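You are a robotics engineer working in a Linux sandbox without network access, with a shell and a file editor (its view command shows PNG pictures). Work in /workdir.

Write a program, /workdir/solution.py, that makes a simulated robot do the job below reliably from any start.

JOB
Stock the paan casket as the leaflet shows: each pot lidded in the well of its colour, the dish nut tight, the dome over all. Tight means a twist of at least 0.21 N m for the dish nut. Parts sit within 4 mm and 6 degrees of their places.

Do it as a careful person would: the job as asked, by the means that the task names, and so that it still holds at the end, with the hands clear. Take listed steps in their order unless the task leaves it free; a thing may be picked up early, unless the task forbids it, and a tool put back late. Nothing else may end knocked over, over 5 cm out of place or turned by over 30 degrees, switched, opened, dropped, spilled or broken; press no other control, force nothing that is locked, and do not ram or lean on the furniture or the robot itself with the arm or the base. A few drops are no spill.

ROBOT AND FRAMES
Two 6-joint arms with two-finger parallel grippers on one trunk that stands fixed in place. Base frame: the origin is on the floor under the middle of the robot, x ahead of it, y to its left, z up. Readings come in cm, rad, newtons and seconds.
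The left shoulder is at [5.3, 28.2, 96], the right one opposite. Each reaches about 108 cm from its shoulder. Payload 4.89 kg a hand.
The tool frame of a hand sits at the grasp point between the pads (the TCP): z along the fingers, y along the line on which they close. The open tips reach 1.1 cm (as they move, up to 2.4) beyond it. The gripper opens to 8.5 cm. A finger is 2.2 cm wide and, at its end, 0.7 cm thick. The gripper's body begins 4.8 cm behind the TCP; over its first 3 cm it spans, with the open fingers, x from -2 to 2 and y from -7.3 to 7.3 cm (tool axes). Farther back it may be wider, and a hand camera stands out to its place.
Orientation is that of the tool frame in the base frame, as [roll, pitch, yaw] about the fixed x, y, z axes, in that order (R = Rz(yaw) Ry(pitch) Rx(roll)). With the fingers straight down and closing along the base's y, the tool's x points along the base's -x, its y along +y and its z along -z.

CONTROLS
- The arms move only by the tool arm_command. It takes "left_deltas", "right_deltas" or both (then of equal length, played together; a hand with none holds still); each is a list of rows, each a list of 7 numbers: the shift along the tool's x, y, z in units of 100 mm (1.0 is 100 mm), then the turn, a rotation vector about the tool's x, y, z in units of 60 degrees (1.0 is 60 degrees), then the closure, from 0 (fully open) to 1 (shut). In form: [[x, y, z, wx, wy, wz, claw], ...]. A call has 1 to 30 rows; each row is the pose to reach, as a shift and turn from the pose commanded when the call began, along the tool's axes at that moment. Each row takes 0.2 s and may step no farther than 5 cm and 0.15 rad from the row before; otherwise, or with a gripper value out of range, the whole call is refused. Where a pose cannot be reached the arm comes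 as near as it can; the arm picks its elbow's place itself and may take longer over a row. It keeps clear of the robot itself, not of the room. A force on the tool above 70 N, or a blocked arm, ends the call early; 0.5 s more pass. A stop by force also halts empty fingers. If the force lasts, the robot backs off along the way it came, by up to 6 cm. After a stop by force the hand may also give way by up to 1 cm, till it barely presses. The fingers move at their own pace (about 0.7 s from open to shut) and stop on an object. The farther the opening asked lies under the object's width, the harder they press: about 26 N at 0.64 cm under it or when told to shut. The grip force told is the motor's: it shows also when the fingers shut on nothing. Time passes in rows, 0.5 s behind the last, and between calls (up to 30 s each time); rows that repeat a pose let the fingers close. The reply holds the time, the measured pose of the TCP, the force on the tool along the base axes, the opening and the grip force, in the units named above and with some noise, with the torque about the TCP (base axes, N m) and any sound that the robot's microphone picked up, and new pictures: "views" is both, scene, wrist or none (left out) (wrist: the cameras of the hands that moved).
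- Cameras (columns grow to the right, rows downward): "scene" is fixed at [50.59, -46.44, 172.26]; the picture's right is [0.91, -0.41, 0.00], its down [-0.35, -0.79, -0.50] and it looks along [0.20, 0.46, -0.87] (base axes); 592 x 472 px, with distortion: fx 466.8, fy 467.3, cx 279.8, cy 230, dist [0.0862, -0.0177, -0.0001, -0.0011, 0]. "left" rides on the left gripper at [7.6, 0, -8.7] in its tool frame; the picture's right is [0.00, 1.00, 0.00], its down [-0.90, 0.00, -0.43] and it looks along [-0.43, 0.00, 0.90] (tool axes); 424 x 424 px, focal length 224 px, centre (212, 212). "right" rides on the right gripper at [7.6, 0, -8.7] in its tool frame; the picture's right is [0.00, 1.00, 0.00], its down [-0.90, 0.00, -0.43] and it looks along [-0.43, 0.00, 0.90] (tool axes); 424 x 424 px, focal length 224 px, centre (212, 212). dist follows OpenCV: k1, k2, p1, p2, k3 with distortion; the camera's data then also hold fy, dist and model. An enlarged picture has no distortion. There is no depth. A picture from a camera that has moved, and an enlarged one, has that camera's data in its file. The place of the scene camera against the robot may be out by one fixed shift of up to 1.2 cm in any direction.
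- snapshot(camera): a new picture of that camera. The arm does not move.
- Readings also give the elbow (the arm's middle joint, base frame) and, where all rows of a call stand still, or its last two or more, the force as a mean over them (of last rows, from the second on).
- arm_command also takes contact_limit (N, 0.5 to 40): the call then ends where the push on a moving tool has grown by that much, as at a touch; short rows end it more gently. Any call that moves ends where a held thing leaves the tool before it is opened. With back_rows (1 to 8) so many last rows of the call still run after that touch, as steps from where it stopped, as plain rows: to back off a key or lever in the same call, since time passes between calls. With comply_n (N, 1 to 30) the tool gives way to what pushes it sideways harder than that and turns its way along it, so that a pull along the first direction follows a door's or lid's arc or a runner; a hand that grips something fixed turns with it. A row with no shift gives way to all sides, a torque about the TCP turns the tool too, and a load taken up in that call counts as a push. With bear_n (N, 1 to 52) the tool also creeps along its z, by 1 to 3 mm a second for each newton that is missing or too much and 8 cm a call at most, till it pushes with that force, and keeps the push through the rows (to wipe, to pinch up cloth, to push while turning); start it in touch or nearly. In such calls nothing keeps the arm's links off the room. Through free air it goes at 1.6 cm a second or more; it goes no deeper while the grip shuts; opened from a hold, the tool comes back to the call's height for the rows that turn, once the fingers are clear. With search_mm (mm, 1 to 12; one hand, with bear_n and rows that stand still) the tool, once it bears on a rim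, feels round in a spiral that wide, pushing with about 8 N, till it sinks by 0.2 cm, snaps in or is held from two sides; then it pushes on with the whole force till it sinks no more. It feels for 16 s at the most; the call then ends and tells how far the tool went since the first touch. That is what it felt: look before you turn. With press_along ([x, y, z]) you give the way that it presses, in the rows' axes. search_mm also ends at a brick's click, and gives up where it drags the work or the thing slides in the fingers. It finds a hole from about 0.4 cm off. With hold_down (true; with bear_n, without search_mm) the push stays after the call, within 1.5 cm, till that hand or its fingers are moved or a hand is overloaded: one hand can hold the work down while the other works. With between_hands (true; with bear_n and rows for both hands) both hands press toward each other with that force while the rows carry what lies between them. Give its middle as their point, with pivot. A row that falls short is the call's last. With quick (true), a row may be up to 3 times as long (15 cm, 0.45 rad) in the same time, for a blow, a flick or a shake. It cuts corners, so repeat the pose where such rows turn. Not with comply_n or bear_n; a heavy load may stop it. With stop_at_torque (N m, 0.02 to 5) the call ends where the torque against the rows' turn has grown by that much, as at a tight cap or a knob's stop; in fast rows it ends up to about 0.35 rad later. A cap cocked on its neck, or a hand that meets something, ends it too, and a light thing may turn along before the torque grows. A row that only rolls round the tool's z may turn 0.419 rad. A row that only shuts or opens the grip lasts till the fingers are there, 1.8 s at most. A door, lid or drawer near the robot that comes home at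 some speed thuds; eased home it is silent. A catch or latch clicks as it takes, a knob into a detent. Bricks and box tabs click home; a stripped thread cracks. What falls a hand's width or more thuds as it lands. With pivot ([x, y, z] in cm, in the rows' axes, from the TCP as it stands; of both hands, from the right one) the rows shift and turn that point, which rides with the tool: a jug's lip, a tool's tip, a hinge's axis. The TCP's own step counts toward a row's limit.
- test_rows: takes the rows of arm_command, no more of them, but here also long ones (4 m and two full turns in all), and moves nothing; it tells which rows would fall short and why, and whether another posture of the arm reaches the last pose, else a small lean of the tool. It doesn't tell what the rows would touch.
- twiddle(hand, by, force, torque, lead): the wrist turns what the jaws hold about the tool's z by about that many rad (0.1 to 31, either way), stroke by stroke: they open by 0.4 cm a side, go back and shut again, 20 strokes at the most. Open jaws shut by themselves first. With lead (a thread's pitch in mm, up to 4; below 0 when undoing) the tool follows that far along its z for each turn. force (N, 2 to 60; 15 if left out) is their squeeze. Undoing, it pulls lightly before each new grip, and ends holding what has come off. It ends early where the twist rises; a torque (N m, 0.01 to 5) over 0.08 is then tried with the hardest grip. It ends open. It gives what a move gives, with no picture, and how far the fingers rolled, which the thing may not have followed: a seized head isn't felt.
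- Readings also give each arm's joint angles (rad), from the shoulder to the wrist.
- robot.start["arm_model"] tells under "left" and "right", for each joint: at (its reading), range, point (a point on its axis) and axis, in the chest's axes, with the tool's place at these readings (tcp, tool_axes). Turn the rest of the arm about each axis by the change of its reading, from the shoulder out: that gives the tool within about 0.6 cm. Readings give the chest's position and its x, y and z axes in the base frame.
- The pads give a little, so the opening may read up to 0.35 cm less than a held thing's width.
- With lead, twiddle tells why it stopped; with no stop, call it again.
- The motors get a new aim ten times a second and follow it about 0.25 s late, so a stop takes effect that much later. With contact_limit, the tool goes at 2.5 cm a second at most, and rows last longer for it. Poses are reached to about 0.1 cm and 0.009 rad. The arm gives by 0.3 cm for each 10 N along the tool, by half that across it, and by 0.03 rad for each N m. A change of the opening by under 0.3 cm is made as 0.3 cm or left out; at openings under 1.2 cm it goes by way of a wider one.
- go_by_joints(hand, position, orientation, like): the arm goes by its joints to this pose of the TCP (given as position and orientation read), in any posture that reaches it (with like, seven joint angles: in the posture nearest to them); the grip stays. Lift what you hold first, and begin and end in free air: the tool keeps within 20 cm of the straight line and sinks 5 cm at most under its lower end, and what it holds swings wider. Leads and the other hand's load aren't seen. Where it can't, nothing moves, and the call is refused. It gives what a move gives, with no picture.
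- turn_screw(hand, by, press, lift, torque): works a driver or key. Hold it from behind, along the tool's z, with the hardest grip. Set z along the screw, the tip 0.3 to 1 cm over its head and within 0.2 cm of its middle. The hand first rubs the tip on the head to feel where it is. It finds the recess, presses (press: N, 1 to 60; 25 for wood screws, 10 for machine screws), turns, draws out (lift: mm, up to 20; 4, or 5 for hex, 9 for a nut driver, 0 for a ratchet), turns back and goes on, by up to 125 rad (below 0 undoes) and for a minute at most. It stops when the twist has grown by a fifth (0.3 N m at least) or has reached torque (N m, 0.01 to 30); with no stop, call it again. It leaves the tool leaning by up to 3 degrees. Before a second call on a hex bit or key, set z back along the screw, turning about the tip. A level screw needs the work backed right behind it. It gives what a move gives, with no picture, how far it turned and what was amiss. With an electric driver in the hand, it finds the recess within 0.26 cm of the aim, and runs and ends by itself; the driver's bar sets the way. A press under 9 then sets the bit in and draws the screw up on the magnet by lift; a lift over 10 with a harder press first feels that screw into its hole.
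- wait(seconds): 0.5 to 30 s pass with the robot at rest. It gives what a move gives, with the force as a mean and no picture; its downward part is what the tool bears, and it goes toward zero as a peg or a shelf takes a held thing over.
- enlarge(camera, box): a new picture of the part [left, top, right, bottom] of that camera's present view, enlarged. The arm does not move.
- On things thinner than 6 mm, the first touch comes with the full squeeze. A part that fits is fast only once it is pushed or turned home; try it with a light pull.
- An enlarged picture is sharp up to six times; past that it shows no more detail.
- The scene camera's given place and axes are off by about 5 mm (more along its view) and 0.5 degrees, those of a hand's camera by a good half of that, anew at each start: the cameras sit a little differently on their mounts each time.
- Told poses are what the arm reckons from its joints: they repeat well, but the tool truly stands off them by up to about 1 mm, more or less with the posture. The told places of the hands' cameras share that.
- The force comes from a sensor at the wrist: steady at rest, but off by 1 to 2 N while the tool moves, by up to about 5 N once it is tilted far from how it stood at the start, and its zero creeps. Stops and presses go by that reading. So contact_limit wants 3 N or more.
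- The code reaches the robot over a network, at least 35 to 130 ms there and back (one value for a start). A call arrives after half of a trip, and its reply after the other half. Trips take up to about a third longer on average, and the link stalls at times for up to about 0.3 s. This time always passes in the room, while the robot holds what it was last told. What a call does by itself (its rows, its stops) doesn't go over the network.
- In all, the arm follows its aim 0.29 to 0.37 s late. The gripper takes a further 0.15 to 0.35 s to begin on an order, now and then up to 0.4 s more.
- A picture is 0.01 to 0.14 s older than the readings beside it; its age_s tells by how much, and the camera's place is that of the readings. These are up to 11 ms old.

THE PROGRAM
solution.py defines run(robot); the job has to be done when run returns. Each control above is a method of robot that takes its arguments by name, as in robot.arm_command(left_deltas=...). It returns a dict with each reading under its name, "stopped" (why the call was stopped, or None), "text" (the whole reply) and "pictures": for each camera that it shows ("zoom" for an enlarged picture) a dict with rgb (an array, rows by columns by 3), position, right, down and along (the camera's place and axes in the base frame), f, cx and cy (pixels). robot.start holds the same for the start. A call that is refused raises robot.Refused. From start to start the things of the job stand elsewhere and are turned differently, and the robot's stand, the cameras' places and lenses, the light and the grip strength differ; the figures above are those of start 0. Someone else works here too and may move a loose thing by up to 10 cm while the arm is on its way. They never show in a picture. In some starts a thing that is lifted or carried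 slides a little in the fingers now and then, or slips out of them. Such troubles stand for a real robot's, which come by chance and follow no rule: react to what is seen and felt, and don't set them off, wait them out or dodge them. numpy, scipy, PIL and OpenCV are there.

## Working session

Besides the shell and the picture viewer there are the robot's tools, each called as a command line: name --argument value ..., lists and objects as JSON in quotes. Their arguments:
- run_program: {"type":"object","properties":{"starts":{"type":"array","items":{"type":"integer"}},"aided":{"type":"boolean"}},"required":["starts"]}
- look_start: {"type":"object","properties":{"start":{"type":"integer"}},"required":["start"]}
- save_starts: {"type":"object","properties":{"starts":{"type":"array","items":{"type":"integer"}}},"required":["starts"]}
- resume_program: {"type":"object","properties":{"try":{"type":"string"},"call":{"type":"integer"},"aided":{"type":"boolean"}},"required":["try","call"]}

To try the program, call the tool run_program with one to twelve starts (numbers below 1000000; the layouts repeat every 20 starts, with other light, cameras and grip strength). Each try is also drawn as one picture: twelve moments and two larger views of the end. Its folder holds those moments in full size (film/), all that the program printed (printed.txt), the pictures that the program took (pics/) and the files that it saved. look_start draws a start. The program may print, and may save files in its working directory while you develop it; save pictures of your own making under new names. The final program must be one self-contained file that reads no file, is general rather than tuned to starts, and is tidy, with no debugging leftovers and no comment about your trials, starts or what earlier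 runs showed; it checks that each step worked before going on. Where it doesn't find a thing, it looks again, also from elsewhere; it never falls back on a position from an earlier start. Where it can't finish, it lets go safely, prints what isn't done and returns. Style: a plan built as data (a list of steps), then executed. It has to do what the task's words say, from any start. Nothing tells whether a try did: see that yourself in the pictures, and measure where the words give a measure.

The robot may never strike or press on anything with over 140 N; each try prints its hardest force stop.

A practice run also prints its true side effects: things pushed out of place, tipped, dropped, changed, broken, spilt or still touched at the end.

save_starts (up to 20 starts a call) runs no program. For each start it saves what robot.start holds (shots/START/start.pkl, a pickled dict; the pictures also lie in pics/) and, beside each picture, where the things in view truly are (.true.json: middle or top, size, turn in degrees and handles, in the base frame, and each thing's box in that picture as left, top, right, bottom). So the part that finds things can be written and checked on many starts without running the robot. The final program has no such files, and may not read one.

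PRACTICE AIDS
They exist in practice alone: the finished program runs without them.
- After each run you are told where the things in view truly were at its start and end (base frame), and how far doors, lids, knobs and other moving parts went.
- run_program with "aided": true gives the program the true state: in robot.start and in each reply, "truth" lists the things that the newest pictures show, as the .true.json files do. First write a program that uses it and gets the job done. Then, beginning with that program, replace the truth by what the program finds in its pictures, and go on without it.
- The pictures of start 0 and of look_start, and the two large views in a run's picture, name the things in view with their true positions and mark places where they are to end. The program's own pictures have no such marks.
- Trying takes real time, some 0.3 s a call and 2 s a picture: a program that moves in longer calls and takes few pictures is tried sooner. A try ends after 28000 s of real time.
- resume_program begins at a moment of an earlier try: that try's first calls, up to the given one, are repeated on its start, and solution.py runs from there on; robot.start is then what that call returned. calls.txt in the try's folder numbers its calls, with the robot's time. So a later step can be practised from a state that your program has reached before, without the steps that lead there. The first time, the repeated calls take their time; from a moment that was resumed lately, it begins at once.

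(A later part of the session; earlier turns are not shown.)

```bash
cd /workdir/dev; cat p1_geometry.py
```

```text
"""Stock the paan casket: pots into their wells, lids, leaf dish, nut, dome.

Every part is a turned shape, so one edge fitter finds them all in the hand cameras' pictures.
Lengths are in cm, angles in degrees unless a name says otherwise.
"""
import itertools
from copy import copy
from dataclasses import dataclass, field, replace
from functools import lru_cache

import cv2
import numpy as np
from numpy.lib.stride_tricks import sliding_window_view
from scipy.spatial.transform import Rotation

UP = np.array([0.0, 0.0, 1.0])
FINGERS_DOWN = np.diag([-1.0, 1.0, -1.0])


class Trouble(Exception):
    """A step didn't work as planned."""


class Missing(Trouble):
    """A search of the whole table didn't bring up a part."""


# ---------------------------------------------------------------- geometry

def norm(v):
    return np.linalg.norm(v, axis=-1)


def unit(v):
    v = np.asarray(v, float)
    return v / np.maximum(norm(v), 1e-9)[..., None]


def flat(v):
    return v * [1, 1, 0]


def wrap(degrees):
    return (degrees + 180) % 360 - 180


def bearing(v):
    return np.degrees(np.arctan2(v[1], v[0]))


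def heading(degrees):
    a = np.radians(degrees)
    return np.stack([np.cos(a), np.sin(a), 0 * a], -1)


def angle(a, b):
    return np.degrees(np.arccos(np.clip(unit(a) @ unit(b), -1, 1)))


def spin(vector):
    return Rotation.from_rotvec(vector).as_matrix()


def turn(axis, degrees):
    return spin(unit(axis) * np.radians(degrees))


def swing(a, b):
    """The shortest rotation that takes direction a to direction b."""
    axis = np.cross(a, b)
    return turn(axis if norm(axis) > 1e-6 else np.cross(a, [0.6, 0.8, 0.0]), angle(a, b))


def directions(limit, step):
    """Unit vectors about `step` apart that lean up to `limit` from the vertical."""
    found = []
    for lean in np.arange(0, limit + 1, step):
        count = max(1, round(360 * np.sin(np.radians(lean)) / step))
        found += [turn(heading(a), lean) @ UP for a in np.arange(count) * 360 / count]
    return found


class Shape:
    """A solid of revolution. Its outline is a list of (radius, height, marks).

    Marks: 'e' the corner shows as a ring-shaped edge; and for the face up to the next corner:
    's' its silhouette shows, 'm' it is bare metal, 'c' it carries the part's colour.
    The first grip is the one that seats the part; the others serve to right it when it has fallen.
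    """

    def __init__(self, name, count, outline, *grips):
        self.name, self.count, self.grips = name, count, grips
        self.marks = [corner[2] for corner in outline]
        self.start = np.array([corner[:2] for corner in outline], float)
        self.radius, self.height = self.start.max(axis=0)
        self.start[:, 1] -= self.height / 2
        self.run = np.roll(self.start, -1, axis=0) - self.start
        self.size = np.hypot(*self.start.T).max()
        self.cloud = self.surface(0.3 + self.size / 20)

    def marked(self, mark):
        return [i for i, marks in enumerate(self.marks) if mark in marks]

    @staticmethod
    def ring(radius, height, spacing):
        count = max(8, int(2 * np.pi * radius / spacing))
        out = heading((np.arange(count) + 0.5) * 360 / count)
        return radius * out + height * UP, np.cross(UP, out)

    def edges(self, eye, spacing):
        """Points on the rings and silhouettes as seen from `eye`, and the edges' directions."""
        found = [self.ring(*self.start[i], spacing) for i in self.marked("e")]
        for i in self.marked("s"):
            (r, z), (dr, dz) = self.start[i], self.run[i]
            cosine = (r * dz + dr * (eye[2] - z)) / (dz * np.hypot(eye[0], eye[1]) + 1e-9)
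            if abs(cosine) < 1:
                count = max(1, int(np.hypot(dr, dz) / spacing))
                t = ((np.arange(count) + 0.5) / count)[:, None]
                for side in (-1, 1):
                    out = heading(bearing(eye) + side * np.degrees(np.arccos(cosine)))
                    line = dr * out + dz * UP
                    found.append((r * out + z * UP + t * line, np.tile(unit(line), (count, 1))))
        return [np.concatenate(part) for part in zip(*found)]

    def surface(self, spacing, mark=""):
        """Points spread over the faces that bear this mark (all faces if none is given)."""
        rings = [np.zeros((0, 3))]
        for i in self.marked(mark):
            count = int(np.ceil(norm(self.run[i]) / spacing))
            steps = (np.arange(count) + (0.5 if mark else 0.0)) / count
            rings += [self.ring(*(self.start[i] + t * self.run[i]), spacing)[0] for t in steps]
        return np.concatenate(rings)

    def hides(self, points, eye):
        """Tells for each point whether the solid lies between it and the eye."""
        ray = unit(eye - points)
        (r, z), (dr, dz) = self.start.T, self.run.T
        dz = np.where(np.abs(dz) < 1e-3, 1e-3, dz)
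        share, rate = (points[:, 2:] - z) / dz, ray[:, 2:] / dz
        a = (ray[:, :2] ** 2).sum(1)[:, None] - (dr * rate) ** 2
        b = (points[:, :2] * ray[:, :2]).sum(1)[:, None] - (r + dr * share) * dr * rate
        c = (points[:, :2] ** 2).sum(1)[:, None] - (r + dr * share) ** 2
        hit = False
        with np.errstate(invalid="ignore", divide="ignore"):
            root = np.sqrt(b * b - a * c)
            for t in ((root - b) / a, (-root - b) / a):
                hit = hit | (t > 0.06) & (t < norm(eye - points)[:, None]) & (np.abs(share + t * rate - 0.5) <= 0.5)
        return hit.any(axis=1)

    def depth(self, axis):
        """How far the solid reaches below its middle when its axis points this way."""
        return (self.start[:, 0] * np.hypot(axis[0], axis[1]) - self.start[:, 1] * axis[2]).max()


SLIGHT = (0, 10, -10, 20, -20, 30, -30)
STEEP = SLIGHT + (45, -45, 60, -60)
ANY_WAY = tuple(range(-180, 180, 15))


@dataclass(frozen=True)
class Grip:
    """A round stretch of a part for the pads: its width and its ends.

    The tips may not pass the height `limit`, the hand `leans` so from the part's axis,
    and the fingers come down wider by `slack`. An `endwise` grip is one on the two ends instead.
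    """
    width: float
    low: float
    high: float
    limit: float = None
    leans: tuple = ANY_WAY
    slack: float = 0.9
    endwise: bool = False


POT = Shape("pot", 5, [
    (0, 0, "m"), (1.8, 0, "e"), (1.99, 0.2, "esc"), (1.99, 2.92, ""), (2.02, 2.92, "em"), (2.03, 3.4, "em"),
    (1.76, 3.4, "e"), (1.76, 2.4, ""), (0, 2.4, "")],
    Grip(4.05, 1.7, 3.4, 1.4, STEEP, 1.4), Grip(4.0, 0.4, 2.9), Grip(3.4, 0.0, 3.4, leans=STEEP, endwise=True))
LID = Shape("lid", 5, [
    (0, 0, "m"), (1.5, 0, "esm"), (1.68, 0.6, "m"), (2.07, 0.6, "em"), (2.08, 0.8, "em"), (0.45, 1.2, "m"),
    (0.67, 1.45, "sm"), (0.67, 2.3, "em"), (0, 2.5, "")],
    Grip(1.34, 1.45, 2.3, 1.27, STEEP, 1.4), Grip(4.16, 0.6, 0.8), Grip(3.3, 0.0, 0.6, 0.57, (180, 170, -170)))
NUT = Shape("nut", 1, [
    (0.42, 0, "em"), (0.8, 0, "esm"), (0.8, 0.42, "m"), (1.3, 0.48, ""), (1.38, 0.56, "esm"), (1.38, 1.3, ""),
    (1.31, 1.4, "em"), (0.42, 1.4, "e")],
    Grip(2.8, 0.5, 1.3, -0.6, STEEP, 1.4), Grip(2.8, 0.5, 1.3), Grip(1.4, 0.0, 1.4, leans=STEEP, endwise=True))
DISH = Shape("dish", 1, [
    (0.43, 0, ""), (5.0, 0, ""), (5.8, 1.04, "em"), (4.9, 0.28, "em"), (1.08, 0.28, "es"), (1.08, 1.6, "e"),
    (0.43, 1.6, "e")],
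    Grip(2.16, 0.55, 1.6, 0.45, SLIGHT, 1.4))
DOME = Shape("dome", 1, [
    (0, 0, ""), (7.76, 0, "es"), (7.83, 6.72, "esm"), (7.52, 7.7, "sm"), (6.4, 9.0, "sm"), (4.8, 10.1, "sm"),
    (2.8, 10.7, "m"), (1.29, 10.95, "e"), (0.6, 11.4, ""), (0.6, 11.8, ""), (1.08, 12.2, "es"), (1.08, 13.55, "e"),
    (0, 14.1, "")],
    Grip(2.16, 12.0, 13.55, 11.4, SLIGHT, 1.4))
TRAY = Shape("tray", 1, [
    (0, 0, ""), (8.1, 0, ""), (8.68, 1.8, "em"), (8.25, 1.8, "em"), (7.9, 0.5, "e"), (1.07, 0.5, "e"),
    (0.58, 1.3, "s"), (0.58, 5.55, ""), (1.09, 6.12, "e"), (1.1, 6.42, "e"), (0.38, 6.42, "s"), (0.38, 9.1, ""),
    (0.3, 9.3, "e"), (0, 9.3, "")],
    Grip(2.18, 5.3, 6.4, 4.5, SLIGHT, 1.4))
WELL = Shape("well", 5, [
    (0, 0, ""), (2.38, 0, "ec"), (2.41, 0.7, "ec"), (2.22, 0.7, "c"), (2.13, 0.53, "ec"), (2.12, 0.02, ""),
    (0, 0.02, "")])
SMALL = (POT, LID, NUT)
PARTS = (DOME, DISH, *SMALL)


@dataclass(frozen=True)
class Seat:
    """A part's place: its foot's height over the tray's foot, there and where it meets its guide."""
    shape: Shape
    height: float
    entry: float
    well: int = None


WELLS = [Seat(WELL, 0.5, 0.5, k) for k in range(5)]
POT_SEATS = [Seat(POT, 0.5, 1.2, k) for k in range(5)]
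LID_SEATS = [Seat(LID, 3.33, 3.9, k) for k in range(5)]
DISH_SEAT = Seat(DISH, 6.38, 9.3)
NUT_STARTED = Seat(NUT, 8.75, 9.3)
NUT_HOME = Seat(NUT, 7.98, 9.3)
DOME_SEAT = Seat(DOME, 0.42, 1.8)

WELL_CIRCLE = 4.89      # from the post to the middle of a well
THREAD_PITCH = 1.25     # mm
BOARD = 0.8             # thickness of the boards that the parts lie on or lean against


@dataclass(eq=False)
class Thing:
    """A shape at a pose (its middle and its axes); `score` tells how well a picture bore it out.

    A pot has its `colour`. The tray has the colours of its wells, and the seats that are filled as `cargo`.
    """
    shape: Shape
    middle: np.ndarray
    axes: np.ndarray = field(default_factory=lambda: np.eye(3))
    score: float = 0.0
    colour: np.ndarray = None
    cargo: tuple = ()

    @property
    def axis(self):
        return self.axes[:, 2]

    @property
    def tilt(self):
        return angle(self.axis, UP)

    @property
    def bottom(self):
        return self.middle[2] - self.shape.depth(self.axis)

    @property
    def top(self):
        return self.middle[2] + self.shape.depth(-self.axis)

    def at(self, height):
        """The point on the axis at this height above the foot."""
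        return self.middle + (height - self.shape.height / 2) * self.axis

    def inward(self, points):
        return (points - self.middle) @ self.axes

    def outward(self, points):
        return points @ self.axes.T + self.middle

    def seated(self, seat):
        """The part of this seat as it would sit on this tray."""
        aside = 0 if seat.well is None else WELL_CIRCLE * self.axes @ heading(72.0 * seat.well)
        return Thing(seat.shape, self.at(seat.height + seat.shape.height / 2) + aside)

    def solids(self):
        return [self, *map(self.seated, [*WELLS, *self.cargo] if self.shape is TRAY else [])]


@dataclass(frozen=True, eq=False)
class Pose:
    """A place of the TCP with the tool's axes."""
    tcp: np.ndarray
    axes: np.ndarray

    def shifted(self, by):
        return Pose(self.tcp + by, self.axes)

    def back(self, length):
        return self.shifted(-length * self.axes[:, 2])

    def take(self, thing):
        """The thing in the tool's frame."""
        return replace(thing, middle=(thing.middle - self.tcp) @ self.axes, axes=self.axes.T @ thing.axes)

    def carry(self, thing):
        """A thing given in the tool's frame, in the base frame."""
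        return replace(thing, middle=self.tcp + self.axes @ thing.middle, axes=self.axes @ thing.axes)

    def turn_from(self, other):
        return np.degrees(np.arccos(np.clip((np.sum(self.axes * other.axes) - 1) / 2, -1, 1)))


def attitude(yaw, lean=0.0):
    """Tool axes with the fingers down, the camera looking along `yaw`, and the tips leaning that way."""
    return turn(UP, yaw) @ turn([0, -1, 0], lean) @ FINGERS_DOWN


def tip_reach(opening):
    """How far the finger tips reach beyond the TCP; the linkage swings them forward as they close."""
    return np.sqrt(5.75 ** 2 - (opening / 2 - 0.55) ** 2) - 3.3


@lru_cache
def hand_boxes(opening):
    """Boxes (low and high corners, tool axes) round the finger tips, the linkage, the body and the camera."""
    half, tip = opening / 2, tip_reach(opening)
    finger = np.array([[[-1.1, half, tip - 1.4], [1.1, half + 0.85, tip]],
                       [[-1.1, half, tip - 3.0], [1.1, half + 1.3, tip - 1.4]],
                       [[-1.4, half, tip - 3.8], [1.4, half + 2.0, tip - 3.0]],
                       [[-2.0, half, tip - 5.8], [2.0, half + 2.8, tip - 3.8]],
                       [[-0.8, half, tip - 5.2], [0.8, min(half + 3.9, 7.5), tip - 3.5]],
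                       [[-2.0, 0.6 * half, -6.0], [2.0, min(half + 5.0, 7.5), tip - 5.2]]])
    fingers = np.stack([finger, np.sort(finger * [1, -1, 1], axis=1)], axis=1).reshape(-1, 2, 3)
    body = [[[-2.0, -7.3, -9.5], [2.0, 7.3, -5.2]], [[-4.2, -4.5, -24.0], [4.2, 4.5, -7.8]],
            [[2.0, -2.6, -13.5], [10.3, 2.6, -7.3]]]
    return np.concatenate([fingers, body])


def hand_hides(points, eye, opening):
    """Tells for points in tool axes whether the hand lies between them and its camera."""
    boxes = hand_boxes(opening)[:-1]
    t = (boxes[None] - points[:, None, None]) / (eye - points + 1e-9)[:, None, None]
    enter, leave = t.min(axis=2).max(axis=2), t.max(axis=2).min(axis=2)
    return ((enter < leave) & (leave > 0) & (enter < 1)).any(axis=1)
```

```bash
cd /workdir/dev; cat p3_arm.py
```

```text
# ---------------------------------------------------------------- arms

OPEN = 8.5              # the gripper's widest opening
JOINT_RADIUS = 6.5      # balls of this size cover the wrist and the forearm
HAND_LEANS = (-58, 38)  # beyond these leans the wrist or the camera meets the table


class Arm:
    """One arm: its readings, its reach, its moves and its camera."""

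    def __init__(self, robot, side):
        self.robot, self.side, self.sign = robot, side, 1 if side == "left" else -1
        model, picture = robot.start["arm_model"][side], robot.start["pictures"][side]
        points, axes = np.array(model["point"]), np.array(model["axis"])
        self.upper, self.fore = norm(np.cross(np.diff(points[[1, 3, 4]], axis=0), axes[1]))
        self.offset = abs((points[5] - points[0]) @ axes[1])
        self.knuckle = abs((points[6] - points[5]) @ axes[5])
        self.hand = abs((model["tcp"] - points[5]) @ axes[6])
        self.base = robot.start["chest position"] + points[0]
        self.bias = np.zeros(3)     # of the position readings against the camera's told place, which is steadier
        self.read(robot.start)
        self.asked = OPEN
        self.load = None            # the part in the fingers, in the tool's frame
        self.grip = None            # and the stretch of it that they hold
        eye, axes = self.told(picture)
        self.mount = (eye - self.pose.tcp) @ self.pose.axes, self.pose.axes.T @ axes
        self.mount_error = np.zeros(3), np.zeros(3)
        self.focal, self.white = picture["f"], white_point(picture["rgb"])

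    def read(self, reply):
        def reading(name):
            return np.array(reply[f"{self.side}_{name}"], float)
        axes = Rotation.from_euler("xyz", reading("orientation")).as_matrix()
        self.pose = Pose(reading("position") - self.bias, axes)
        self.opening, self.stopped = round(float(reading("opening")), 1), reply["stopped"]

    def call(self, control, **arguments):
        try:
            reply = getattr(self.robot, control)(**arguments)
        except self.robot.Refused as refusal:
            raise Trouble(f"the robot refused a call: {refusal}") from refusal
        if f"{self.side}_position" in reply:
            self.read(reply)
        return reply

    def check_load(self):
        if abs(self.opening - self.grip.width) > 0.6:
            raise Trouble(f"the {self.load.shape.name} has slipped from its grip")

    def aim(self, point):
        """The heading of the arm's plane when the wrist is over this point."""
        out = flat(point - self.base)
        return bearing(out) + self.sign * np.degrees(np.arcsin(self.offset / max(norm(out), self.offset)))

    def posture(self, pose):
        """By how much the arm could stretch farther at this pose, and points along its wrist and forearm."""
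        wrist = pose.back(self.hand).tcp
        across = heading(self.aim(wrist) + 90)
        ahead = unit(np.cross(pose.axes[:, 2], across))
        second = wrist - self.knuckle * ahead
        first = second + self.sign * self.offset * across
        span, along = norm(first - self.base), unit(first - self.base)
        spare = self.upper + self.fore - span
        if angle(-pose.axes[:, 0], ahead) > 160 or min(wrist[0], second[0]) < self.base[0] + 24:
            spare = -np.inf
        cosine = np.clip((span ** 2 + self.upper ** 2 - self.fore ** 2) / (2 * span * self.upper), -1, 1)
        elbow = self.base + self.upper * (cosine * along + np.sqrt(1 - cosine ** 2) * np.cross(along, across))
        return spare, np.array([wrist, second, *np.linspace(second, first, 3)[1:], *np.linspace(first, elbow, 6)[1:4]])

    def spare(self, pose):
        return self.posture(pose)[0]

    def within_reach(self, pose, margin=1.0):
        """The pose, drawn toward the shoulder as far as it takes."""
        for _ in range(3):
            lack = margin - self.spare(pose)
            if 0 < lack < np.inf:
                pose = pose.shifted(lack * unit(flat(self.base - pose.tcp)))
        return pose

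    def yaw_and_lean(self, pose):
        """The tool's yaw, counted through the arm's heading, and its lean as a rotation vector behind the yaw."""
        level = swing(pose.axes[:, 2], -UP) @ pose.axes
        ahead = self.aim(pose.back(self.hand).tcp)
        yaw = ahead + wrap(bearing(-level[:, 0]) - ahead)
        return yaw, Rotation.from_matrix(turn(UP, -yaw) @ pose.axes @ FINGERS_DOWN).as_rotvec()

    def line(self, start, goal, pace):
        """Poses for the rows of a straight move, `pace` cm apart, that begins and ends gently."""
        (yaw, lean), (last_yaw, last_lean) = self.yaw_and_lean(start), self.yaw_and_lean(goal)
        turning = np.hypot(np.radians(last_yaw - yaw), norm(last_lean - lean)) / min(0.11, pace / 12)
        count = int(np.ceil(max(norm(goal.tcp - start.tcp) / pace, turning, 0.1))) + 2
        speeds = np.minimum(np.minimum(np.arange(count), np.arange(count)[::-1]) + 1, 3)
        return [Pose(start.tcp + t * (goal.tcp - start.tcp),
                     turn(UP, yaw + t * (last_yaw - yaw)) @ spin(lean + t * (last_lean - lean)) @ FINGERS_DOWN)
                for t in np.cumsum(speeds) / speeds.sum()]

    def follow(self, poses, **options):
        """Runs through the poses; tells why the arm stopped short, if it did."""
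        for first in range(0, len(poses), 24):
            rows = [[*(pose.tcp - self.pose.tcp) @ self.pose.axes / 10,
                     *Rotation.from_matrix(self.pose.axes.T @ pose.axes).as_rotvec() / np.radians(60),
                     1 - self.asked / OPEN] for pose in poses[first:first + 24]]
            self.call("arm_command", **{f"{self.side}_deltas": np.array(rows).tolist()}, **options)
            if self.stopped:
                break
        return self.stopped

    def glide(self, goal, pace=2.0, **options):
        return self.follow([*self.line(self.pose, goal, pace), goal], **options)

    def set_opening(self, opening):
        self.asked = min(opening, OPEN)
        self.follow([self.pose])

    @staticmethod
    def told(picture):
        left, _, right = np.linalg.svd(np.stack([picture["right"], picture["down"], picture["along"]], 1))
        return np.array(picture["position"], float), left @ right

    def camera(self, pose):
        """The camera's true place and axes at this pose of the hand."""
        axes = pose.axes @ self.mount[1]
        return pose.tcp + pose.axes @ self.mount[0] + axes @ self.mount_error[0], axes @ spin(self.mount_error[1])

    def facing(self, point, axes, distance, ahead):
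        """The pose from which the camera sees a point at this distance, `ahead` degrees off the tool's z."""
        return Pose(point - axes @ (self.mount[0] + distance * turn([0, -1, 0], ahead) @ UP), axes)

    def sight(self, pose, blockers=()):
        return Sight(*self.camera(pose), self.focal, np.full(2, PICTURE / 2), pose, self.opening, blockers)

    def view(self, blockers=(), point=None, half=None):
        """Takes a picture: the whole, or enlarged to `half` cm round a point."""
        if point is None:
            picture = self.call("snapshot", camera=self.side)["pictures"][self.side]
        else:
            sight = self.sight(self.pose)
            reach = np.clip(half * sight.scale(point) / np.cos(np.radians(
                min(40, angle(point - sight.eye, sight.axes[:, 2])))), 25, PICTURE / 2)
            middle = np.clip(sight.project(point), reach, PICTURE - reach)
            box = [int(v) for v in (*middle - reach, *middle + reach)]
            picture = self.call("enlarge", camera=self.side, box=box)["pictures"]["zoom"]
        eye, axes = self.told(picture)
        pose = Pose(eye - axes @ self.mount[1].T @ self.mount[0], axes @ self.mount[1].T)
        self.pose, self.bias = pose, self.bias + self.pose.tcp - pose.tcp
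        return View(picture["rgb"] / self.white, *self.camera(self.pose), picture["f"],
                    np.array([picture["cx"], picture["cy"]]) - 0.5, self.pose, self.opening, blockers)


class Room:
    """What an arm has to keep clear of: things, a level `floor`, and whatever stands behind `back`."""

    def __init__(self, things, floor, back):
        self.solids = [solid for thing in things for solid in thing.solids()]
        self.clouds = [solid.outward(solid.shape.cloud) for solid in self.solids]
        self.floor, self.back = floor, back

    def clearance(self, arm, pose, opening, load=None, enough=2.5):
        """The smallest gap round the arm, the hand and its load. The finger tips may go down to the floor."""
        boxes, joints = hand_boxes(opening), arm.posture(pose)[1]
        if load:
            cloud = load.outward(load.shape.cloud)
            boxes = np.concatenate([boxes, [[cloud.min(axis=0), cloud.max(axis=0)]]])
        middles, halves = boxes.mean(axis=1), (boxes[:, 1] - boxes[:, 0]) / 2
        places, spans = pose.tcp + middles @ pose.axes.T, halves @ np.abs(pose.axes.T)
        gap = min(enough, (places - spans)[2:, 2].min() - self.floor, self.back - (places + spans)[:, 0].max(),
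                  joints[:, 2].min() - JOINT_RADIUS - self.floor, self.back - joints[:, 0].max() - JOINT_RADIUS)
        for solid, cloud in zip(self.solids, self.clouds):
            limit = gap + solid.shape.size
            near = norm(np.maximum(np.abs((solid.middle - pose.tcp) @ pose.axes - middles) - halves, 0)) < limit
            if near.any():
                local = ((cloud - pose.tcp) @ pose.axes)[:, None]
                gap = min(gap, norm(np.maximum(np.abs(local - middles[near]) - halves[near], 0)).min())
            near = norm(joints - solid.middle) - JOINT_RADIUS < limit
            if near.any():
                gap = min(gap, norm(cloud[:, None] - joints[near]).min() - JOINT_RADIUS)
        return gap

    def route(self, arm, goal, level):
        """Waypoints to the goal, as low as is clear, or none. Long ways keep the tips and the load above `level`."""
        def gap(pose):
            return self.clearance(arm, pose, max(arm.opening, round(arm.asked, 1)), arm.load)

        def raised(pose, height, margin):
            up = pose.shifted(max(0.0, height - pose.tcp[2]) * UP)
            return arm.within_reach(up, margin) if up.tcp[2] > pose.tcp[2] or margin > 1 else pose

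        def hang(pose):
            return max(2.5, pose.tcp[2] - pose.carry(arm.load).bottom if arm.load else 0)

        def farthest(a, b):
            return min(arm.line(a, b, 2.5), key=lambda pose: np.nan_to_num(arm.spare(pose), neginf=0))

        start = arm.pose
        needed = min(2.0, gap(start), gap(goal)) - 0.15
        lowest = min(start.tcp[2], goal.tcp[2])
        if norm(flat(goal.tcp - start.tcp)) > 5:
            lowest = max(lowest, level + hang(start), level + hang(goal))
        for margin, lift in itertools.product((1.0, 6.0), (0, 3, 6, 10, 15, 21)):
            points = [start]
            for pose in (raised(start, lowest + lift, margin), raised(goal, lowest + lift, margin), goal):
                if pose is goal or min(norm(pose.tcp - points[-1].tcp), norm(pose.tcp - goal.tcp)) > 0.3:
                    if -np.inf < arm.spare(between := farthest(points[-1], pose)) < -0.7:
                        points.append(arm.within_reach(between, 2.0))
                    points.append(pose)
            legs = list(zip(points, points[1:]))
            if not any(-np.inf < arm.spare(farthest(*leg)) < -1 for leg in legs):
                if all(gap(pose) >= needed for leg in legs for pose in arm.line(*leg, 2.5)):
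                    return points
        return None


@dataclass(frozen=True, eq=False)
class Grasp:
    """A pose in which an arm takes a part by a grip: its lean from the part's axis, the pads' bite,
    and by how much that is scanter than it could be."""
    arm: Arm
    pose: Pose
    grip: Grip
    lean: float = 0.0
    bite: float = 0.0
    scant: float = 0.0

    @property
    def opening(self):
        return self.grip.width + self.grip.slack


def grasps(arm, part, grip, floor):
    """The ways to take the part across a grip with the finger tips above the floor."""
    middle, length = (grip.low + grip.high) / 2, grip.high - grip.low
    centre, tilted = part.at(middle), swing(UP, part.axis)
    first = bearing(part.axis) if 4 < part.tilt < 176 else arm.aim(centre)
    for lean, yaw in itertools.product(grip.leans, first + np.arange(0, 360, 15)):
        axes = tilted @ attitude(yaw, lean)
        if axes[2, 2] > -0.6:
            continue
        cosine, options = np.cos(np.radians(lean)), []
        for aside in (0.0, -0.4, 0.4):
            corners = np.outer([aside - 1.1, aside + 1.1], axes[:, 0])
            lowest = centre[2] + corners[:, 2].min() - (grip.width / 2 + 1.3) * abs(axes[2, 1])
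            depth = min(length / 2 * abs(cosine) + 0.8 - 0.5 * abs(cosine), (lowest - floor) / -axes[2, 2])
            if grip.limit is not None:
                depth = min(depth, *(middle - grip.limit + corners @ part.axis) / cosine)
            options.append((depth - 0.25 * abs(aside), depth, aside))
        _, depth, aside = max(options)
        bite = length / 2 * abs(cosine) + depth
        for scant in np.arange(0, bite - 0.35, 0.4):
            tcp = centre + axes @ [aside, 0, depth - scant - tip_reach(grip.width)]
            yield Grasp(arm, Pose(tcp, axes), grip, lean, bite - scant, scant)


def end_grasps(arm, part, grip):
    """The ways to take a part that lies on its side by its two ends."""
    if 55 < part.tilt < 125:
        for across, lean, depth in itertools.product((part.axis, -part.axis), grip.leans, (0.7, 0.0)):
            along = turn(across, lean) @ unit(np.cross(across, np.cross(across, UP)))
            axes = np.stack([np.cross(across, along), across, along], axis=1)
            tcp = part.middle + (depth - tip_reach(grip.width)) * along
            yield Grasp(arm, Pose(tcp, axes), grip, lean, part.shape.radius + depth)


def righting_lean(load):
    """The lean of the hand at which it can set its load down most nearly upright, and the tilt that is left."""
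    lean = np.degrees(np.arctan2(-load.axis[0], -load.axis[2])) if abs(load.axis[1]) < 0.7 else 0.0
    lean = np.clip(lean, *HAND_LEANS)
    return lean, angle(attitude(0, lean) @ load.axis, UP)


def placings(load, target, first):
    """Poses that set a load (in the tool's frame) down as the target stands, from the yaw `first` on."""
    upright = swing(FINGERS_DOWN @ load.axis, UP) @ FINGERS_DOWN
    for yaw in first + np.arange(0, 360, 15):
        axes = turn(UP, yaw) @ upright
        yield Pose(target.middle - axes @ load.middle, axes)


def cheapest(options, surcharge):
    """Of (cost, option) pairs, the one that is cheapest with its surcharge, which is dear to work out."""
    best = np.inf, None
    for cost, option in sorted(options, key=lambda pair: pair[0]):
        if cost >= best[0]:
            break
        best = min(best, (cost + surcharge(option), option), key=lambda pair: pair[0])
    return best


def tightness(gap, wanted):
    """The cost of working with this gap round the hand."""
    return np.inf if gap < 0.12 else 3 * max(0.0, 1 - gap / wanted) ** 2
```

```bash
cd /workdir/dev; cat p2_vision.py
```

```text
# ---------------------------------------------------------------- vision

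PICTURE = 424           # pixels to a side
SURE = 0.47             # a fit with this score is believed
CELL = 0.2              # of the grid in which the table is searched for colours and changes


class Sight:
    """What a hand camera can see from one pose of its hand."""

    def __init__(self, eye, axes, focal, centre, hand, opening, blockers):
        self.eye, self.axes, self.focal, self.centre = eye, axes, focal, centre
        self.hand, self.opening, self.blockers = hand, opening, blockers

    def behind(self, blockers):
        """The same, with these solids in the way."""
        other = copy(self)
        other.blockers = blockers
        return other

    def project(self, points):
        local = (points - self.eye) @ self.axes
        return self.focal * local[..., :2] / np.maximum(local[..., 2:], 0.1) + self.centre

    def on_level(self, pixels, height):
        rays = np.concatenate([(pixels - self.centre) / self.focal, np.ones_like(pixels[..., :1])], -1) @ self.axes.T
        return self.eye + rays * (height - self.eye[2]) / np.minimum(rays[..., 2:], -0.05)

    def scale(self, point):
        """Pixels to the cm at this point."""
        return self.focal / max((point - self.eye) @ self.axes[:, 2], 1.0)

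    def inside(self, points):
        pixels = self.project(points)
        return ((pixels > 2) & (pixels < PICTURE - 3)).all(axis=-1)

    def shows(self, points, solids=()):
        """Tells which points lie in the picture, hidden neither by the hand nor by solids."""
        tcp, axes = self.hand.tcp, self.hand.axes
        seen = self.inside(points) & ~hand_hides((points - tcp) @ axes, (self.eye - tcp) @ axes, self.opening)
        rays = unit(points - self.eye)
        for solid in (*solids, *self.blockers):
            near = seen & (norm(np.cross(rays, solid.middle - self.eye)) < solid.shape.size)
            if near.any():
                seen[near] = ~solid.shape.hides(solid.inward(points[near]), solid.inward(self.eye))
        return seen

    def share(self, thing):
        """How much of the thing's widest ring would show but for the thing itself."""
        ring = Shape.ring(*thing.shape.start[thing.shape.start[:, 0].argmax()], thing.shape.radius / 5)[0]
        return self.shows(thing.outward(ring)).mean()


class View(Sight):
    """A sight with its white-balanced picture."""

    def __init__(self, rgb, *sight):
        super().__init__(*sight)
        self.rgb = np.float32(rgb)
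        self.image = cv2.GaussianBlur(np.log(self.rgb + 25), (0, 0), 0.7)

    def spacing(self, thing):
        return max(thing.shape.size / 30, 3 / self.scale(thing.middle))

    def sample(self, image, pixels):
        grid = pixels.reshape(len(pixels), -1, 2).astype(np.float32)
        values = cv2.remap(image, grid, None, cv2.INTER_LINEAR, borderMode=cv2.BORDER_REPLICATE)
        return values.reshape(pixels.shape[:-1] + image.shape[2:])

    def edges(self, thing, spacing):
        """The visible edge points of a thing, their pixels and the edges' normals in the picture."""
        solids, points, lines = thing.solids(), [], []
        for solid in solids:
            local, along = solid.shape.edges(solid.inward(self.eye), spacing)
            points.append(solid.outward(local))
            lines.append(along @ solid.axes.T)
        points, lines = np.concatenate(points), np.concatenate(lines)
        seen = self.shows(points, solids)
        points, lines = points[seen], lines[seen]
        pixels = self.project(points)
        along = self.project(points + 0.01 * lines) - pixels
        long = norm(along) > 0.004 * self.scale(thing.middle)
        return points[long], pixels[long], unit(along[long])[:, ::-1] * [1, -1]

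    def colours(self, thing, mark, solids=None):
        """The colours of the visible faces that bear this mark."""
        points = thing.outward(thing.shape.surface(thing.shape.size / 12, mark))
        points = points[self.shows(points, solids or [thing])]
        return self.sample(self.rgb, self.project(points)).astype(float) if len(points) else np.zeros((0, 3))

    def colour(self, thing, solids=None):
        """A pot's or a well's colour as a point of the hue plane, or nothing where too little shows."""
        colours = self.colours(thing, "c", solids)
        if len(colours) < 12:
            return None
        shares = colours / (colours.sum(axis=1, keepdims=True) + 15)
        chroma = np.median(shares @ [[1, 0], [-0.5, 0.866], [-0.5, -0.866]], axis=0)
        return chroma * norm(chroma) / (norm(chroma) ** 2 + 0.06 ** 2)

    def edge_peaks(self, pixels, normals, reach):
        """Along each normal: the offsets of the picture's edges within `reach` pixels, and their clarity."""
        offsets = np.arange(-np.ceil(reach) - 2, np.ceil(reach) + 3)
        across = pixels[:, None] + offsets[:, None] * normals[:, None]
        along = normals[:, None, ::-1] * [1, -1]
        strips = [self.sample(self.image, across + k * along) for k in (-1.5, 0, 1.5)]
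        mean = sum(strips) / 3
        slope = norm(mean[:, 2:] - mean[:, :-2]) / 2
        skew = norm(strips[2] - strips[0])[:, 2:-2] / 3
        before, peak, after = slope[:, :-2], slope[:, 1:-1], slope[:, 2:]
        crest = (peak >= before) & (peak > after)
        shift = np.where(crest, (after - before) / (2 * (2 * peak - before - after) + 1e-9), 0)
        clarity = crest * peak ** 2 / (peak ** 2 + (3 * skew) ** 2 + 0.025 ** 2)
        return offsets[2:-2] + shift, clarity, peak


class Patch:
    """The edge directions in a small picture that looks straight at a point, `step` cm to the pixel."""

    def __init__(self, view, point, half, step):
        self.view, self.half, self.step, self.distance = view, half, step, norm(point - view.eye)
        self.axes = swing(view.axes[:, 2], point - view.eye) @ view.axes
        grid = np.arange(-half, half + 1) * step
        points = point + grid[None, :, None] * self.axes[:, 0] + grid[:, None, None] * self.axes[:, 1]
        smooth = cv2.GaussianBlur(view.image, (0, 0), max(0.3, 0.5 * step * view.scale(point)))
        gy, gx = np.gradient(view.sample(smooth, view.project(points)), axis=(0, 1))
        xx, yy, xy = [cv2.GaussianBlur((a * b).sum(-1), (0, 0), 0.8) for a, b in ((gx, gx), (gy, gy), (gx, gy))]
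        self.field = np.stack([xx - yy, 2 * xy], -1) * (view.inside(points) / (xx + yy + 0.06 ** 2))[..., None]

    def edges(self, thing, spacing):
        """The columns and rows of a thing's edge points, and the directions that the field would have there."""
        points, pixels, normals = self.view.edges(thing, spacing)
        ends = self.view.on_level(pixels + normals[:, ::-1] * [1, -1], points[:, 2:])
        local = (np.stack([points, ends]) - self.view.eye) @ self.axes
        first, second = local[..., :2] / local[..., 2:] * self.distance / self.step
        dx, dy = unit(second - first).T
        return np.round(first).astype(int) + self.half, np.stack([dy * dy - dx * dx, -2 * dx * dy], 1)

    def erase(self, thing):
        """Takes the edges of a known thing out of the field."""
        places, wanted = self.edges(thing, self.step)
        for shift in itertools.product(range(-2, 3), repeat=2):
            inside = (np.abs(places + shift - self.half) <= self.half).all(axis=1)
            at = tuple((places + shift)[inside].T[::-1])
            self.field[at] *= ((unit(self.field[at]) * wanted[inside]).sum(axis=1) < 0.8)[:, None]


def search(view, guesses, spread, keep, known):
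    """Slides each guessed pose across the picture by up to `spread`; gives those that match best
    with the edges that aren't those of known things."""
    point, shape = guesses[0].middle, guesses[0].shape
    step = max(shape.size / 28, 0.9 / view.scale(point))
    slide = int(np.ceil(spread / step))
    patch, found = Patch(view.behind(()) if known else view, point, slide + int(1.35 * shape.size / step) + 4, step), []
    for thing in known:
        patch.erase(thing)
    windows = sliding_window_view(patch.field, (2 * slide + 1,) * 2, axis=(0, 1))
    for guess in guesses:
        places, wanted = patch.edges(guess, 2.5 * step)
        if len(places) < 12:
            continue
        column, row = np.clip(places - slide, 0, len(windows) - 1).T
        match = np.einsum("nk,nkij->ij", wanted, windows[row, column])
        down, right = np.array(np.unravel_index(match.argmax(), match.shape)) - slide
        ray = guess.middle + step * patch.axes @ [right, down, 0] - view.eye
        middle = view.eye + ray * (guess.middle[2] - view.eye[2]) / ray[2]
        found.append(replace(guess, middle=middle, score=match.max() / (len(places) + 15)))
    best = []
    for thing in sorted(found, key=lambda t: -t.score):
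        if len(best) < keep and not any(alike(thing, other) for other in best):
            best.append(thing)
    return best


def alike(a, b, gap=0.5):
    return a.shape is b.shape is not TRAY and norm(a.middle - b.middle) < gap and angle(a.axis, b.axis) < 15


def edge_equations(view, thing, width):
    """Matches the thing's edges to the picture's; gives points, gradients (px/cm), offsets (px), weights."""
    points, pixels, normals = view.edges(thing, view.spacing(thing))
    if len(points) < 8:
        return np.zeros((0, 3)), np.zeros((0, 3)), np.zeros(0), np.zeros(0)
    offsets, clarity, strength = view.edge_peaks(pixels, normals, 2.5 * width)
    weights = clarity * np.exp(-0.5 * (offsets / width) ** 2)
    pick = np.arange(len(points)), (weights * np.sqrt(strength)).argmax(axis=1)
    local = (points - view.eye) @ view.axes
    slant = -(normals * local[:, :2]).sum(1, keepdims=True) / local[:, 2:]
    gradient = (view.focal / local[:, 2:] * np.hstack([normals, slant])) @ view.axes.T
    return points, gradient, offsets[pick], weights[pick]


def widths(view, thing, rough):
    """Ever narrower bands (px) in which edges are matched."""
    scale = view.scale(thing.middle)
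    return np.geomspace(max(1.5, rough * scale), 1.0, 7)


def refine(view, thing, rough, firmness):
    """Fits the pose to the picture's edges. The guessed height counts with this firmness (1/cm)."""
    height = thing.middle[2]
    for width in widths(view, thing, rough):
        points, gradient, offsets, weights = edge_equations(view, thing, width)
        rows = np.hstack([gradient, np.cross(points - thing.middle, gradient)])
        weights = weights / (4 * width ** 2)
        damping = np.diag([0.3, 0.3, 0.3 + firmness ** 2, *[1e9 if thing.shape is TRAY else 3.0] * 2, 3.0])
        pull = np.array([0, 0, firmness ** 2 * (height - thing.middle[2]), 0, 0, 0])
        step = np.linalg.solve(rows.T * weights @ rows + damping, rows.T @ (weights * offsets) + pull)
        thing = replace(thing, middle=thing.middle + step[:3], axes=spin(step[3:]) @ thing.axes)
    weights = support(view, thing)
    return replace(thing, score=weights.sum() / (len(weights) + 15))


def support(view, thing):
    """How clearly the picture shows each of the thing's visible edge points."""
    return edge_equations(view, thing, max(1.0, 0.025 * view.scale(thing.middle)))[3]


def best_fit(view, guesses, spread, keep=4, firmness=2.0, known=()):
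    """The pose that the picture supports best, starting from guesses that are within `spread`."""
    rough = guesses[0].shape.size / 28
    fits = [refine(view, thing, rough, firmness) for thing in search(view, guesses, spread, keep, known)]
    if not fits:
        return replace(guesses[0], score=0.0)
    best = max(fits, key=lambda t: t.score)
    if best.score > 0.25:
        for stretch in (-0.025, 0.025) if best.score > 0.55 else (-0.055, -0.025, 0.025, 0.055):
            deeper = replace(best, middle=best.middle + stretch * (best.middle - view.eye))
            if abs(deeper.middle[2] - best.middle[2]) * firmness < 2:
                fits.append(refine(view, deeper, rough / 2, firmness))
    return max(fits, key=lambda t: t.score)


def nearby(thing):
    """The thing's pose and some that are turned a little from it."""
    if thing.shape is TRAY:
        return [replace(thing, axes=turn(UP, yaw) @ thing.axes) for yaw in (0, -6, 6)]
    step = 12 if thing.shape in SMALL else 4
    return [replace(thing, axes=thing.axes @ swing(UP, axis)) for axis in directions(step, step)]


def track(view, thing, spread, firmness):
    """The pose of a known thing that may have moved by up to `spread`."""
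    fits = best_fit(view, nearby(thing), spread, 2, firmness), refine(view, thing, thing.shape.size / 28, firmness)
    return max(fits, key=lambda t: t.score)


def resting(view, shape, point, table, any_way=False, cargo=()):
    """Poses in which a part may rest on the table or a board, along the line of sight to a point."""
    if shape is TRAY:
        poses = [(turn(UP, yaw), 0.0) for yaw in range(0, 360 if 0 < len(cargo) < 10 else 72, 6)]
    else:
        usual, most, step = {DISH: (10, 70, 10), DOME: (5, 40, 5), NUT: (180, 180, 15)}.get(shape, (30, 180, 15))
        limit = most if any_way else usual
        poses = [(swing(UP, axis), BOARD / 4) for axis in directions(limit, step)] + [(np.eye(3), BOARD)]
    pixel = view.project(point)
    return [Thing(shape, view.on_level(pixel, table + lift + shape.depth(axes[:, 2])), axes, cargo=cargo)
            for axes, lift in poses]


def white_point(rgb):
    """The camera's colour cast, taking the room to be grey on the whole."""
    colours = rgb[:250].reshape(-1, 3).astype(float)
    colours = colours[(colours.min(axis=1) > 30) & (colours.max(axis=1) < 245)]
    return np.median(colours / colours.mean(axis=1, keepdims=True), axis=0)


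def metallic(colours, shape):
    """Tells which white-balanced colours look like this part's metal: copper or brass."""
    hue, saturation, _ = cv2.cvtColor(np.float32(colours / 255).reshape(1, -1, 3), cv2.COLOR_RGB2HSV)[0].T
    low, high, least = (12, 62, 0.3) if shape is DISH else (31, 66, 0.22)
    return ((hue > low) & (hue < high) & (saturation > least)).reshape(colours.shape[:-1])


def metal_share(view, thing):
    colours = view.colours(thing, "m")
    return (metallic(colours, thing.shape) | (colours.min(axis=1) > 200)).mean() if len(colours) else 0.0


def level_grid(view, shape, table):
    """Points all over the view, at the height of the middle of a part that stands on the table."""
    middle = view.on_level(np.full(2, PICTURE / 2), table + min(shape.height / 2 + BOARD, 7.0))
    steps = np.arange(-50, 50, CELL)
    return middle + np.stack(np.meshgrid(steps, steps, [0.0], indexing="ij"), -1)[:, :, 0]


def densest(points, marked, shape, count):
    """The points of a grid round which most are marked, in a patch of this part's size."""
    across = 2 * int(shape.radius / CELL) + 3
    disc = cv2.getStructuringElement(cv2.MORPH_ELLIPSE, (across, across)).astype(np.float32)
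    density = cv2.GaussianBlur(cv2.filter2D(marked.astype(np.float32), -1, disc / disc.sum()), (0, 0), across / 8)
    spots = []
    while len(spots) < count and density.max() > 0.04:
        spots.append(points[np.unravel_index(density.argmax(), density.shape)])
        density[norm(points - spots[-1]) < 1.4 * shape.radius] = 0
    return spots


def metal_spots(view, shape, table, count, taken=(), back=np.inf):
    """Places, nearer than `back`, where this part's metal shows beside the things `taken`."""
    points = level_grid(view, shape, table)
    pixels = view.project(points)
    metal = metallic(view.sample(view.rgb, pixels), shape) & view.inside(points) & (points[..., 0] < back)
    metal[metal] = view.shows(view.on_level(pixels[metal], table), taken)
    return densest(points, metal, shape, count)


def changed_spots(view, before, shape, table, count, back):
    """Places, nearer than `back`, that look unlike they did in an earlier picture from the same pose."""
    points, kernel = level_grid(view, shape, table), np.ones((3, 3), np.uint8)
    now, low, high = [sight.sample(image, sight.project(points)) for sight, image in (
        (view, view.image), (before, cv2.erode(before.image, kernel)), (before, cv2.dilate(before.image, kernel)))]
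    changed = (np.maximum(now - high, low - now).max(axis=-1) > 0.1) & before.inside(points) & (points[..., 0] < back)
    changed[changed] = view.shows(points[changed])
    return densest(points, changed, shape, count)


def merit(view, thing):
    """Edge support, marked down where the thing doesn't show its metal or is mostly hidden."""
    return thing.score * min(1.0, 0.5 + metal_share(view, thing)) * min(1.0, 2 * view.share(thing))


def gain(view, thing, known):
    """By what length of edges (cm) the picture is better explained with the thing than by the known ones alone."""
    def surplus(sight, solid):
        return (support(sight, solid) - 0.35).sum() * sight.spacing(solid)

    return surplus(view, thing) + sum(
        surplus(view.behind([thing]), other) - surplus(view.behind(()), other) for other in known)


def as_seen(view, known, thing):
    """Those of the known things that stand near a thing, fitted anew to this picture."""
    return [refine(view.behind(()), other, 0.1, 3.0) for other in known if overlap(thing, other, 4)]


def likeliest(view, fits, known, table):
    """The fit that adds most to the known things, with its merit as its score; one that adds little isn't sure."""
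    near = as_seen(view, known, fits[0])
    best = -np.inf, replace(fits[0], score=0.0)
    for thing in fits:
        if thing.bottom > table - 0.8 and not any(clash(thing, solid) for other in known for solid in other.solids()):
            score = merit(view, thing)
            worth = gain(view, thing, near) * score / max(thing.score, 0.01)
            if worth > best[0]:
                best = worth, replace(thing, score=score if worth > min(2 * thing.shape.size, 8) else min(score, 0.4))
    return best[1]


def any_way_fits(view, shape, point, known, table, spread):
    """Fits of a part that lies any way round near the line of sight to a point, be it on top of known things."""
    heights = table + np.arange(0.3, 12, 0.5)
    ray = np.array([view.on_level(view.project(point), height) for height in heights])
    floor = heights[view.shows(ray).argmax()] - 0.3
    lifts = (0, 2, 4) if any(overlap(Thing(shape, ray[4]), other, 1) for other in known) else (0,)
    near = as_seen(view, known, Thing(shape, ray[4]))
    return [best_fit(view, resting(view, shape, point, floor + lift, True), spread, 6, 0.7, near) for lift in lifts]


def identify(view, guess, shapes, known, table):
    """What the picture shows near the guess, be it another of these parts or one that lies another way round."""
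    fits = [track(view, guess, 2.5, 0.7)]
    if fits[0].score < 0.62:
        fits += [fit for shape in shapes for fit in any_way_fits(view, shape, guess.middle, known, table, 3.0)]
    best = likeliest(view, fits, known, table)
    fits = [track(view, best, 0.5, 0.3)]
    if best.shape in SMALL:
        fits.append(track(view, replace(best, axes=best.axes @ FINGERS_DOWN), 1.5, 0.7))
    return likeliest(view, fits, known, table)


def overlap(a, b, margin=-0.7):
    return norm(flat(a.middle - b.middle)) < a.shape.radius + b.shape.radius + margin


def clash(a, b):
    """Tells whether two things would take the same room; the hollow ones can hold others."""
    if {a.shape, b.shape} & {TRAY, WELL, DOME} and a.shape is not b.shape:
        return False
    return norm(a.middle - b.middle) < (0.7 * min(a.shape.radius, b.shape.radius))


def find_large(view, shape, table, back, last=None):
    """Looks through the whole picture, and round its `last` pose, for the tray, the dome or the dish."""
    spots, cargo = metal_spots(view, shape, table, 5, back=back), last.cargo if last else ()
    if last:
        spots += [last.middle, *last.middle + 0.9 * shape.radius * heading(np.arange(0, 360, 60))]
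    fits = [best_fit(view, resting(view, shape, spot, table, cargo=cargo), 0.6 * shape.radius, 3) for spot in spots]
    fits = [replace(thing, score=merit(view, thing)) for thing in fits]
    return [thing for thing in sorted(fits, key=lambda t: -t.score)[:1] if thing.score > 0.33]


def find_small(view, shapes, table, taken, back, any_way):
    """Looks through the whole picture for pots, lids or the nut."""
    fits = []
    for spot in metal_spots(view, LID, table, 20, taken, back):
        for shape in shapes:
            thing = best_fit(view, resting(view, shape, spot, table, any_way), 1.8, 2)
            fits.append(replace(thing, score=merit(view, thing)))
    return apart([thing for thing in sorted(fits, key=lambda t: -t.score) if thing.score > 0.2], taken)


def apart(things, taken=()):
    """Those of the things that overlap neither an earlier one nor one that is taken."""
    found = []
    for thing in things:
        if not any(overlap(thing, other) for other in (*found, *taken)):
            found.append(thing)
    return found


def mount_error(sightings):
    """From fits of the tray in several views: the camera's shift and turn in its own axes, and the misfit."""
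    first, rows, values = sightings[0][1], [], []
    for view, tray in sightings:
        points, gradient, offsets, weights = edge_equations(view, tray, 1.0)
        fifths = round(bearing(first.axes.T @ tray.axes[:, 0]) / 72)
        common = replace(first, axes=first.axes @ turn(UP, 72 * fifths)).outward(tray.inward(points))
        scale = np.sqrt(weights / weights.sum()) / view.scale(tray.middle)
        rows.append(scale[:, None] * np.hstack([
            -gradient @ view.axes, -np.cross(points - view.eye, gradient) @ view.axes,
            gradient, np.cross(points - tray.middle, gradient)[:, 2:]]))
        values.append(scale * (offsets + (gradient * (points - common)).sum(axis=1)))
    rows, values = np.concatenate(rows), np.concatenate(values)
    prior = np.diag((0.002 / np.array([0.3] * 3 + [0.006] * 3 + [10.0] * 4)) ** 2)
    step = np.linalg.solve(rows.T @ rows + prior, rows.T @ values)
    return step[:3], step[3:6], first.middle + step[6:9], norm(rows @ step - values) / np.sqrt(len(sightings))
```

```bash
cd /workdir/dev; cat /tmp/d9.py; cat off.py; cat lg; ls /workdir/runs | tail -15; ./lg 024_start2007 "" 80
```

```text
exec(open('/workdir/dev/off.py').read())
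r=Run('022_start2007'); job=r.job(479)
print(job.tray.middle,[ (s.shape.name,s.well) for s in job.tray.cargo],job.loose,job.table)
dish=job.tray.seated(DISH_SEAT); job.tray.cargo=job.tray.cargo[:-1]; job.loose.append(dish)
arm=job.arms[0]; room=job.room(dish); n=0
for g in grasps(arm,dish,DISH.grips[0],job.table):
    if g.lean in(0,10) and n<60 and not g.scant:
        n+=1
        if n%6==0: print(g.lean,g.pose.tcp,'%.1f %.1f'%(arm.spare(g.pose),arm.spare(g.pose.back(9))),[round(room.clearance(arm,g.pose.back(b),o),2) for b,o in((0,g.opening),(4,g.opening),(0,g.grip.width))])
print(job.best_grasp(arm,dish,None)); print(job.skyline_known(),room.floor)
# offline access to the pictures of a run
import sys,glob,pickle,json,os,time
for _f in ('p1_geometry.py','p2_vision.py','p3_arm.py','p4_job.py'): exec(open('/workdir/dev/'+_f).read())
from util import load,tile
np.set_printoptions(precision=2,suppress=True,linewidth=200)
def state(path):
    class U(pickle.Unpickler):
        def persistent_load(s,i): return None if i=='robot' else globals()[i] if i[0].isupper() else globals()[i.upper()]
        def find_class(s,m,n):
            return globals()[n] if n in('Job','Arm','Thing','Pose','Seat','Grip','View') else super().find_class(m,n)
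    return U(open(path,'rb')).load()[0]
class Run:
    def __init__(s,d):
        s.d=d='/workdir/runs/'+d
        calls=[l.split() for l in open(d+'/calls.txt') if l[0].isdigit()]
        s.nums=[int(c[0]) for c in calls if c[3] in('enlarge','snapshot')]
        s.files=[f for f in sorted(glob.glob(d+'/pics/*.png'),key=lambda f:int(os.path.basename(f).split('_')[0])) if not os.path.basename(f).startswith('000')]
        s.states={int(f.split('_')[-2]):f for f in glob.glob(d+'/state_*.pkl')}
    def job(s,n): return state(s.states[max(k for k in s.states if k<=n)])
    def view(s,n,side,opening=8.5,job=None):
        job=job or s.job(n); arm=[a for a in job.arms if a.side==side][0]
        p=load(s.files[s.nums.index(n)]); eye,axes=arm.told(p)
        pose=Pose(eye-axes@arm.mount[1].T@arm.mount[0],axes@arm.mount[1].T)
        return View(p['rgb']/arm.white,*arm.camera(pose),p['f'],np.array([p['cx'],p['cy']])-0.5,pose,opening,[])
def draw(v,things,k=2,txt='',size=None):
    im=np.clip(v.rgb[:,:,::-1],0,255).astype(np.uint8); im=cv2.resize(im,None,fx=k,fy=k,interpolation=cv2.INTER_CUBIC)
    for t,c in zip(things,[(255,0,255),(255,255,0),(0,255,0),(0,0,255)]*9):
        for q in v.edges(t,max(t.shape.size/25,4/v.scale(t.middle)))[1]: cv2.circle(im,tuple(np.round((q+0.5)*k-0.5).astype(int).tolist()),1 if k>1 else 0,c,-1)
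    im=im[::-1,::-1].copy()
    if size: im=cv2.resize(im,(size,size),interpolation=cv2.INTER_AREA)
    cv2.putText(im,txt,(2,14),0,0.5,(0,255,255)); return im
class Fake:
    class Refused(Exception): pass
def rough_job(d):
    """a job with uncalibrated arms, for runs of the clean build"""
    import pickle
    st=pickle.load(open(sorted(glob.glob('/workdir/shots/*/start.pkl'))[0],'rb'))
    r=Fake(); r.start=st; job=Job(r)
    for arm in job.arms:
        p=load('/workdir/runs/%s/pics/000_%s.png'%(d,arm.side)); arm.white=white_point(p['rgb']); arm.focal=p['f']
    return job
def pic(d,name,job,side,opening=8.5,blockers=()):
    arm=[a for a in job.arms if a.side==side][0]
    p=load(glob.glob('/workdir/runs/%s/pics/%s_*.png'%(d,name))[0]); eye,axes=arm.told(p)
    pose=Pose(eye-axes@arm.mount[1].T@arm.mount[0],axes@arm.mount[1].T)
    return View(p['rgb']/arm.white,*arm.camera(pose),p['f'],np.array([p['cx'],p['cy']])-0.5,pose,opening,list(blockers))
#!/bin/bash
# lg run [pattern-start] [lines]: compact log after each drop / trouble
cd /workdir/runs/$1; grep -v "opening\|  \. arm\|look \|load <\|grasp \|line_up\|= lower\|cpu [0-9.]*$\|> confirm\|> place" log.txt | awk -v n=${3:-14} "/${2:-DROP ON|TROUBLE}/{c=n} c-->0" | sed 's/ c\[[^]]*\]//g; s/  */ /g' | cut -c1-${4:-170}
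020_start1018
020_start1019
021_start1018
022_start2000
022_start2001
022_start2002
022_start2003
022_start2004
022_start2005
022_start2006
022_start2007
022_start2008
022_start2009
023_start2007
024_start2007
1739.9 #596 TROUBLE not found: nut
1739.9 #596 Traceback (most recent call last):
 File "solution.py", line 2018, in run
 if not perform(job,step) and step.needed:
 ~~~~~~~^^^^^^^^^^
 File "solution.py", line 1878, in perform
 step.action(job, *step.arguments)
 ~~~~~~~~~~~^^^^^^^^^^^^^^^^^^^^^^
 File "solution.py", line 1787, in tighten
 self.fill([*POT_SEATS, *LID_SEATS, DISH_SEAT, NUT_STARTED])
 ~~~~~~~~~^^^^^^^^^^^^^^^^^^^^^^^^^^^^^^^^^^^^^^^^^^^^^^^^^^
 File "solution.py", line 1662, in fill
 self.take_stock()
 ~~~~~~~~~~~~~~~^^
 File "solution.py", line 1988, in _ts
 return _stock(self)
 File "solution.py", line 1379, in take_stock
 raise Missing("not found: " + ", ".join(shape.name for shape in self.lacking()))
 ~~~~~~~^^^^^^^^^^^^^^^^^^^^^^^^^^^^^^^^^^^^^^^^^^^^^^^^^^^^^^^^^^^^^^^^^^^
 File "solution.py", line 1992, in _ti
 if text.startswith('not found'): raise RuntimeError(text)
 ^^^^^^^^^^^^^^^^^^^^^^^^
RuntimeError: not found: nut
```

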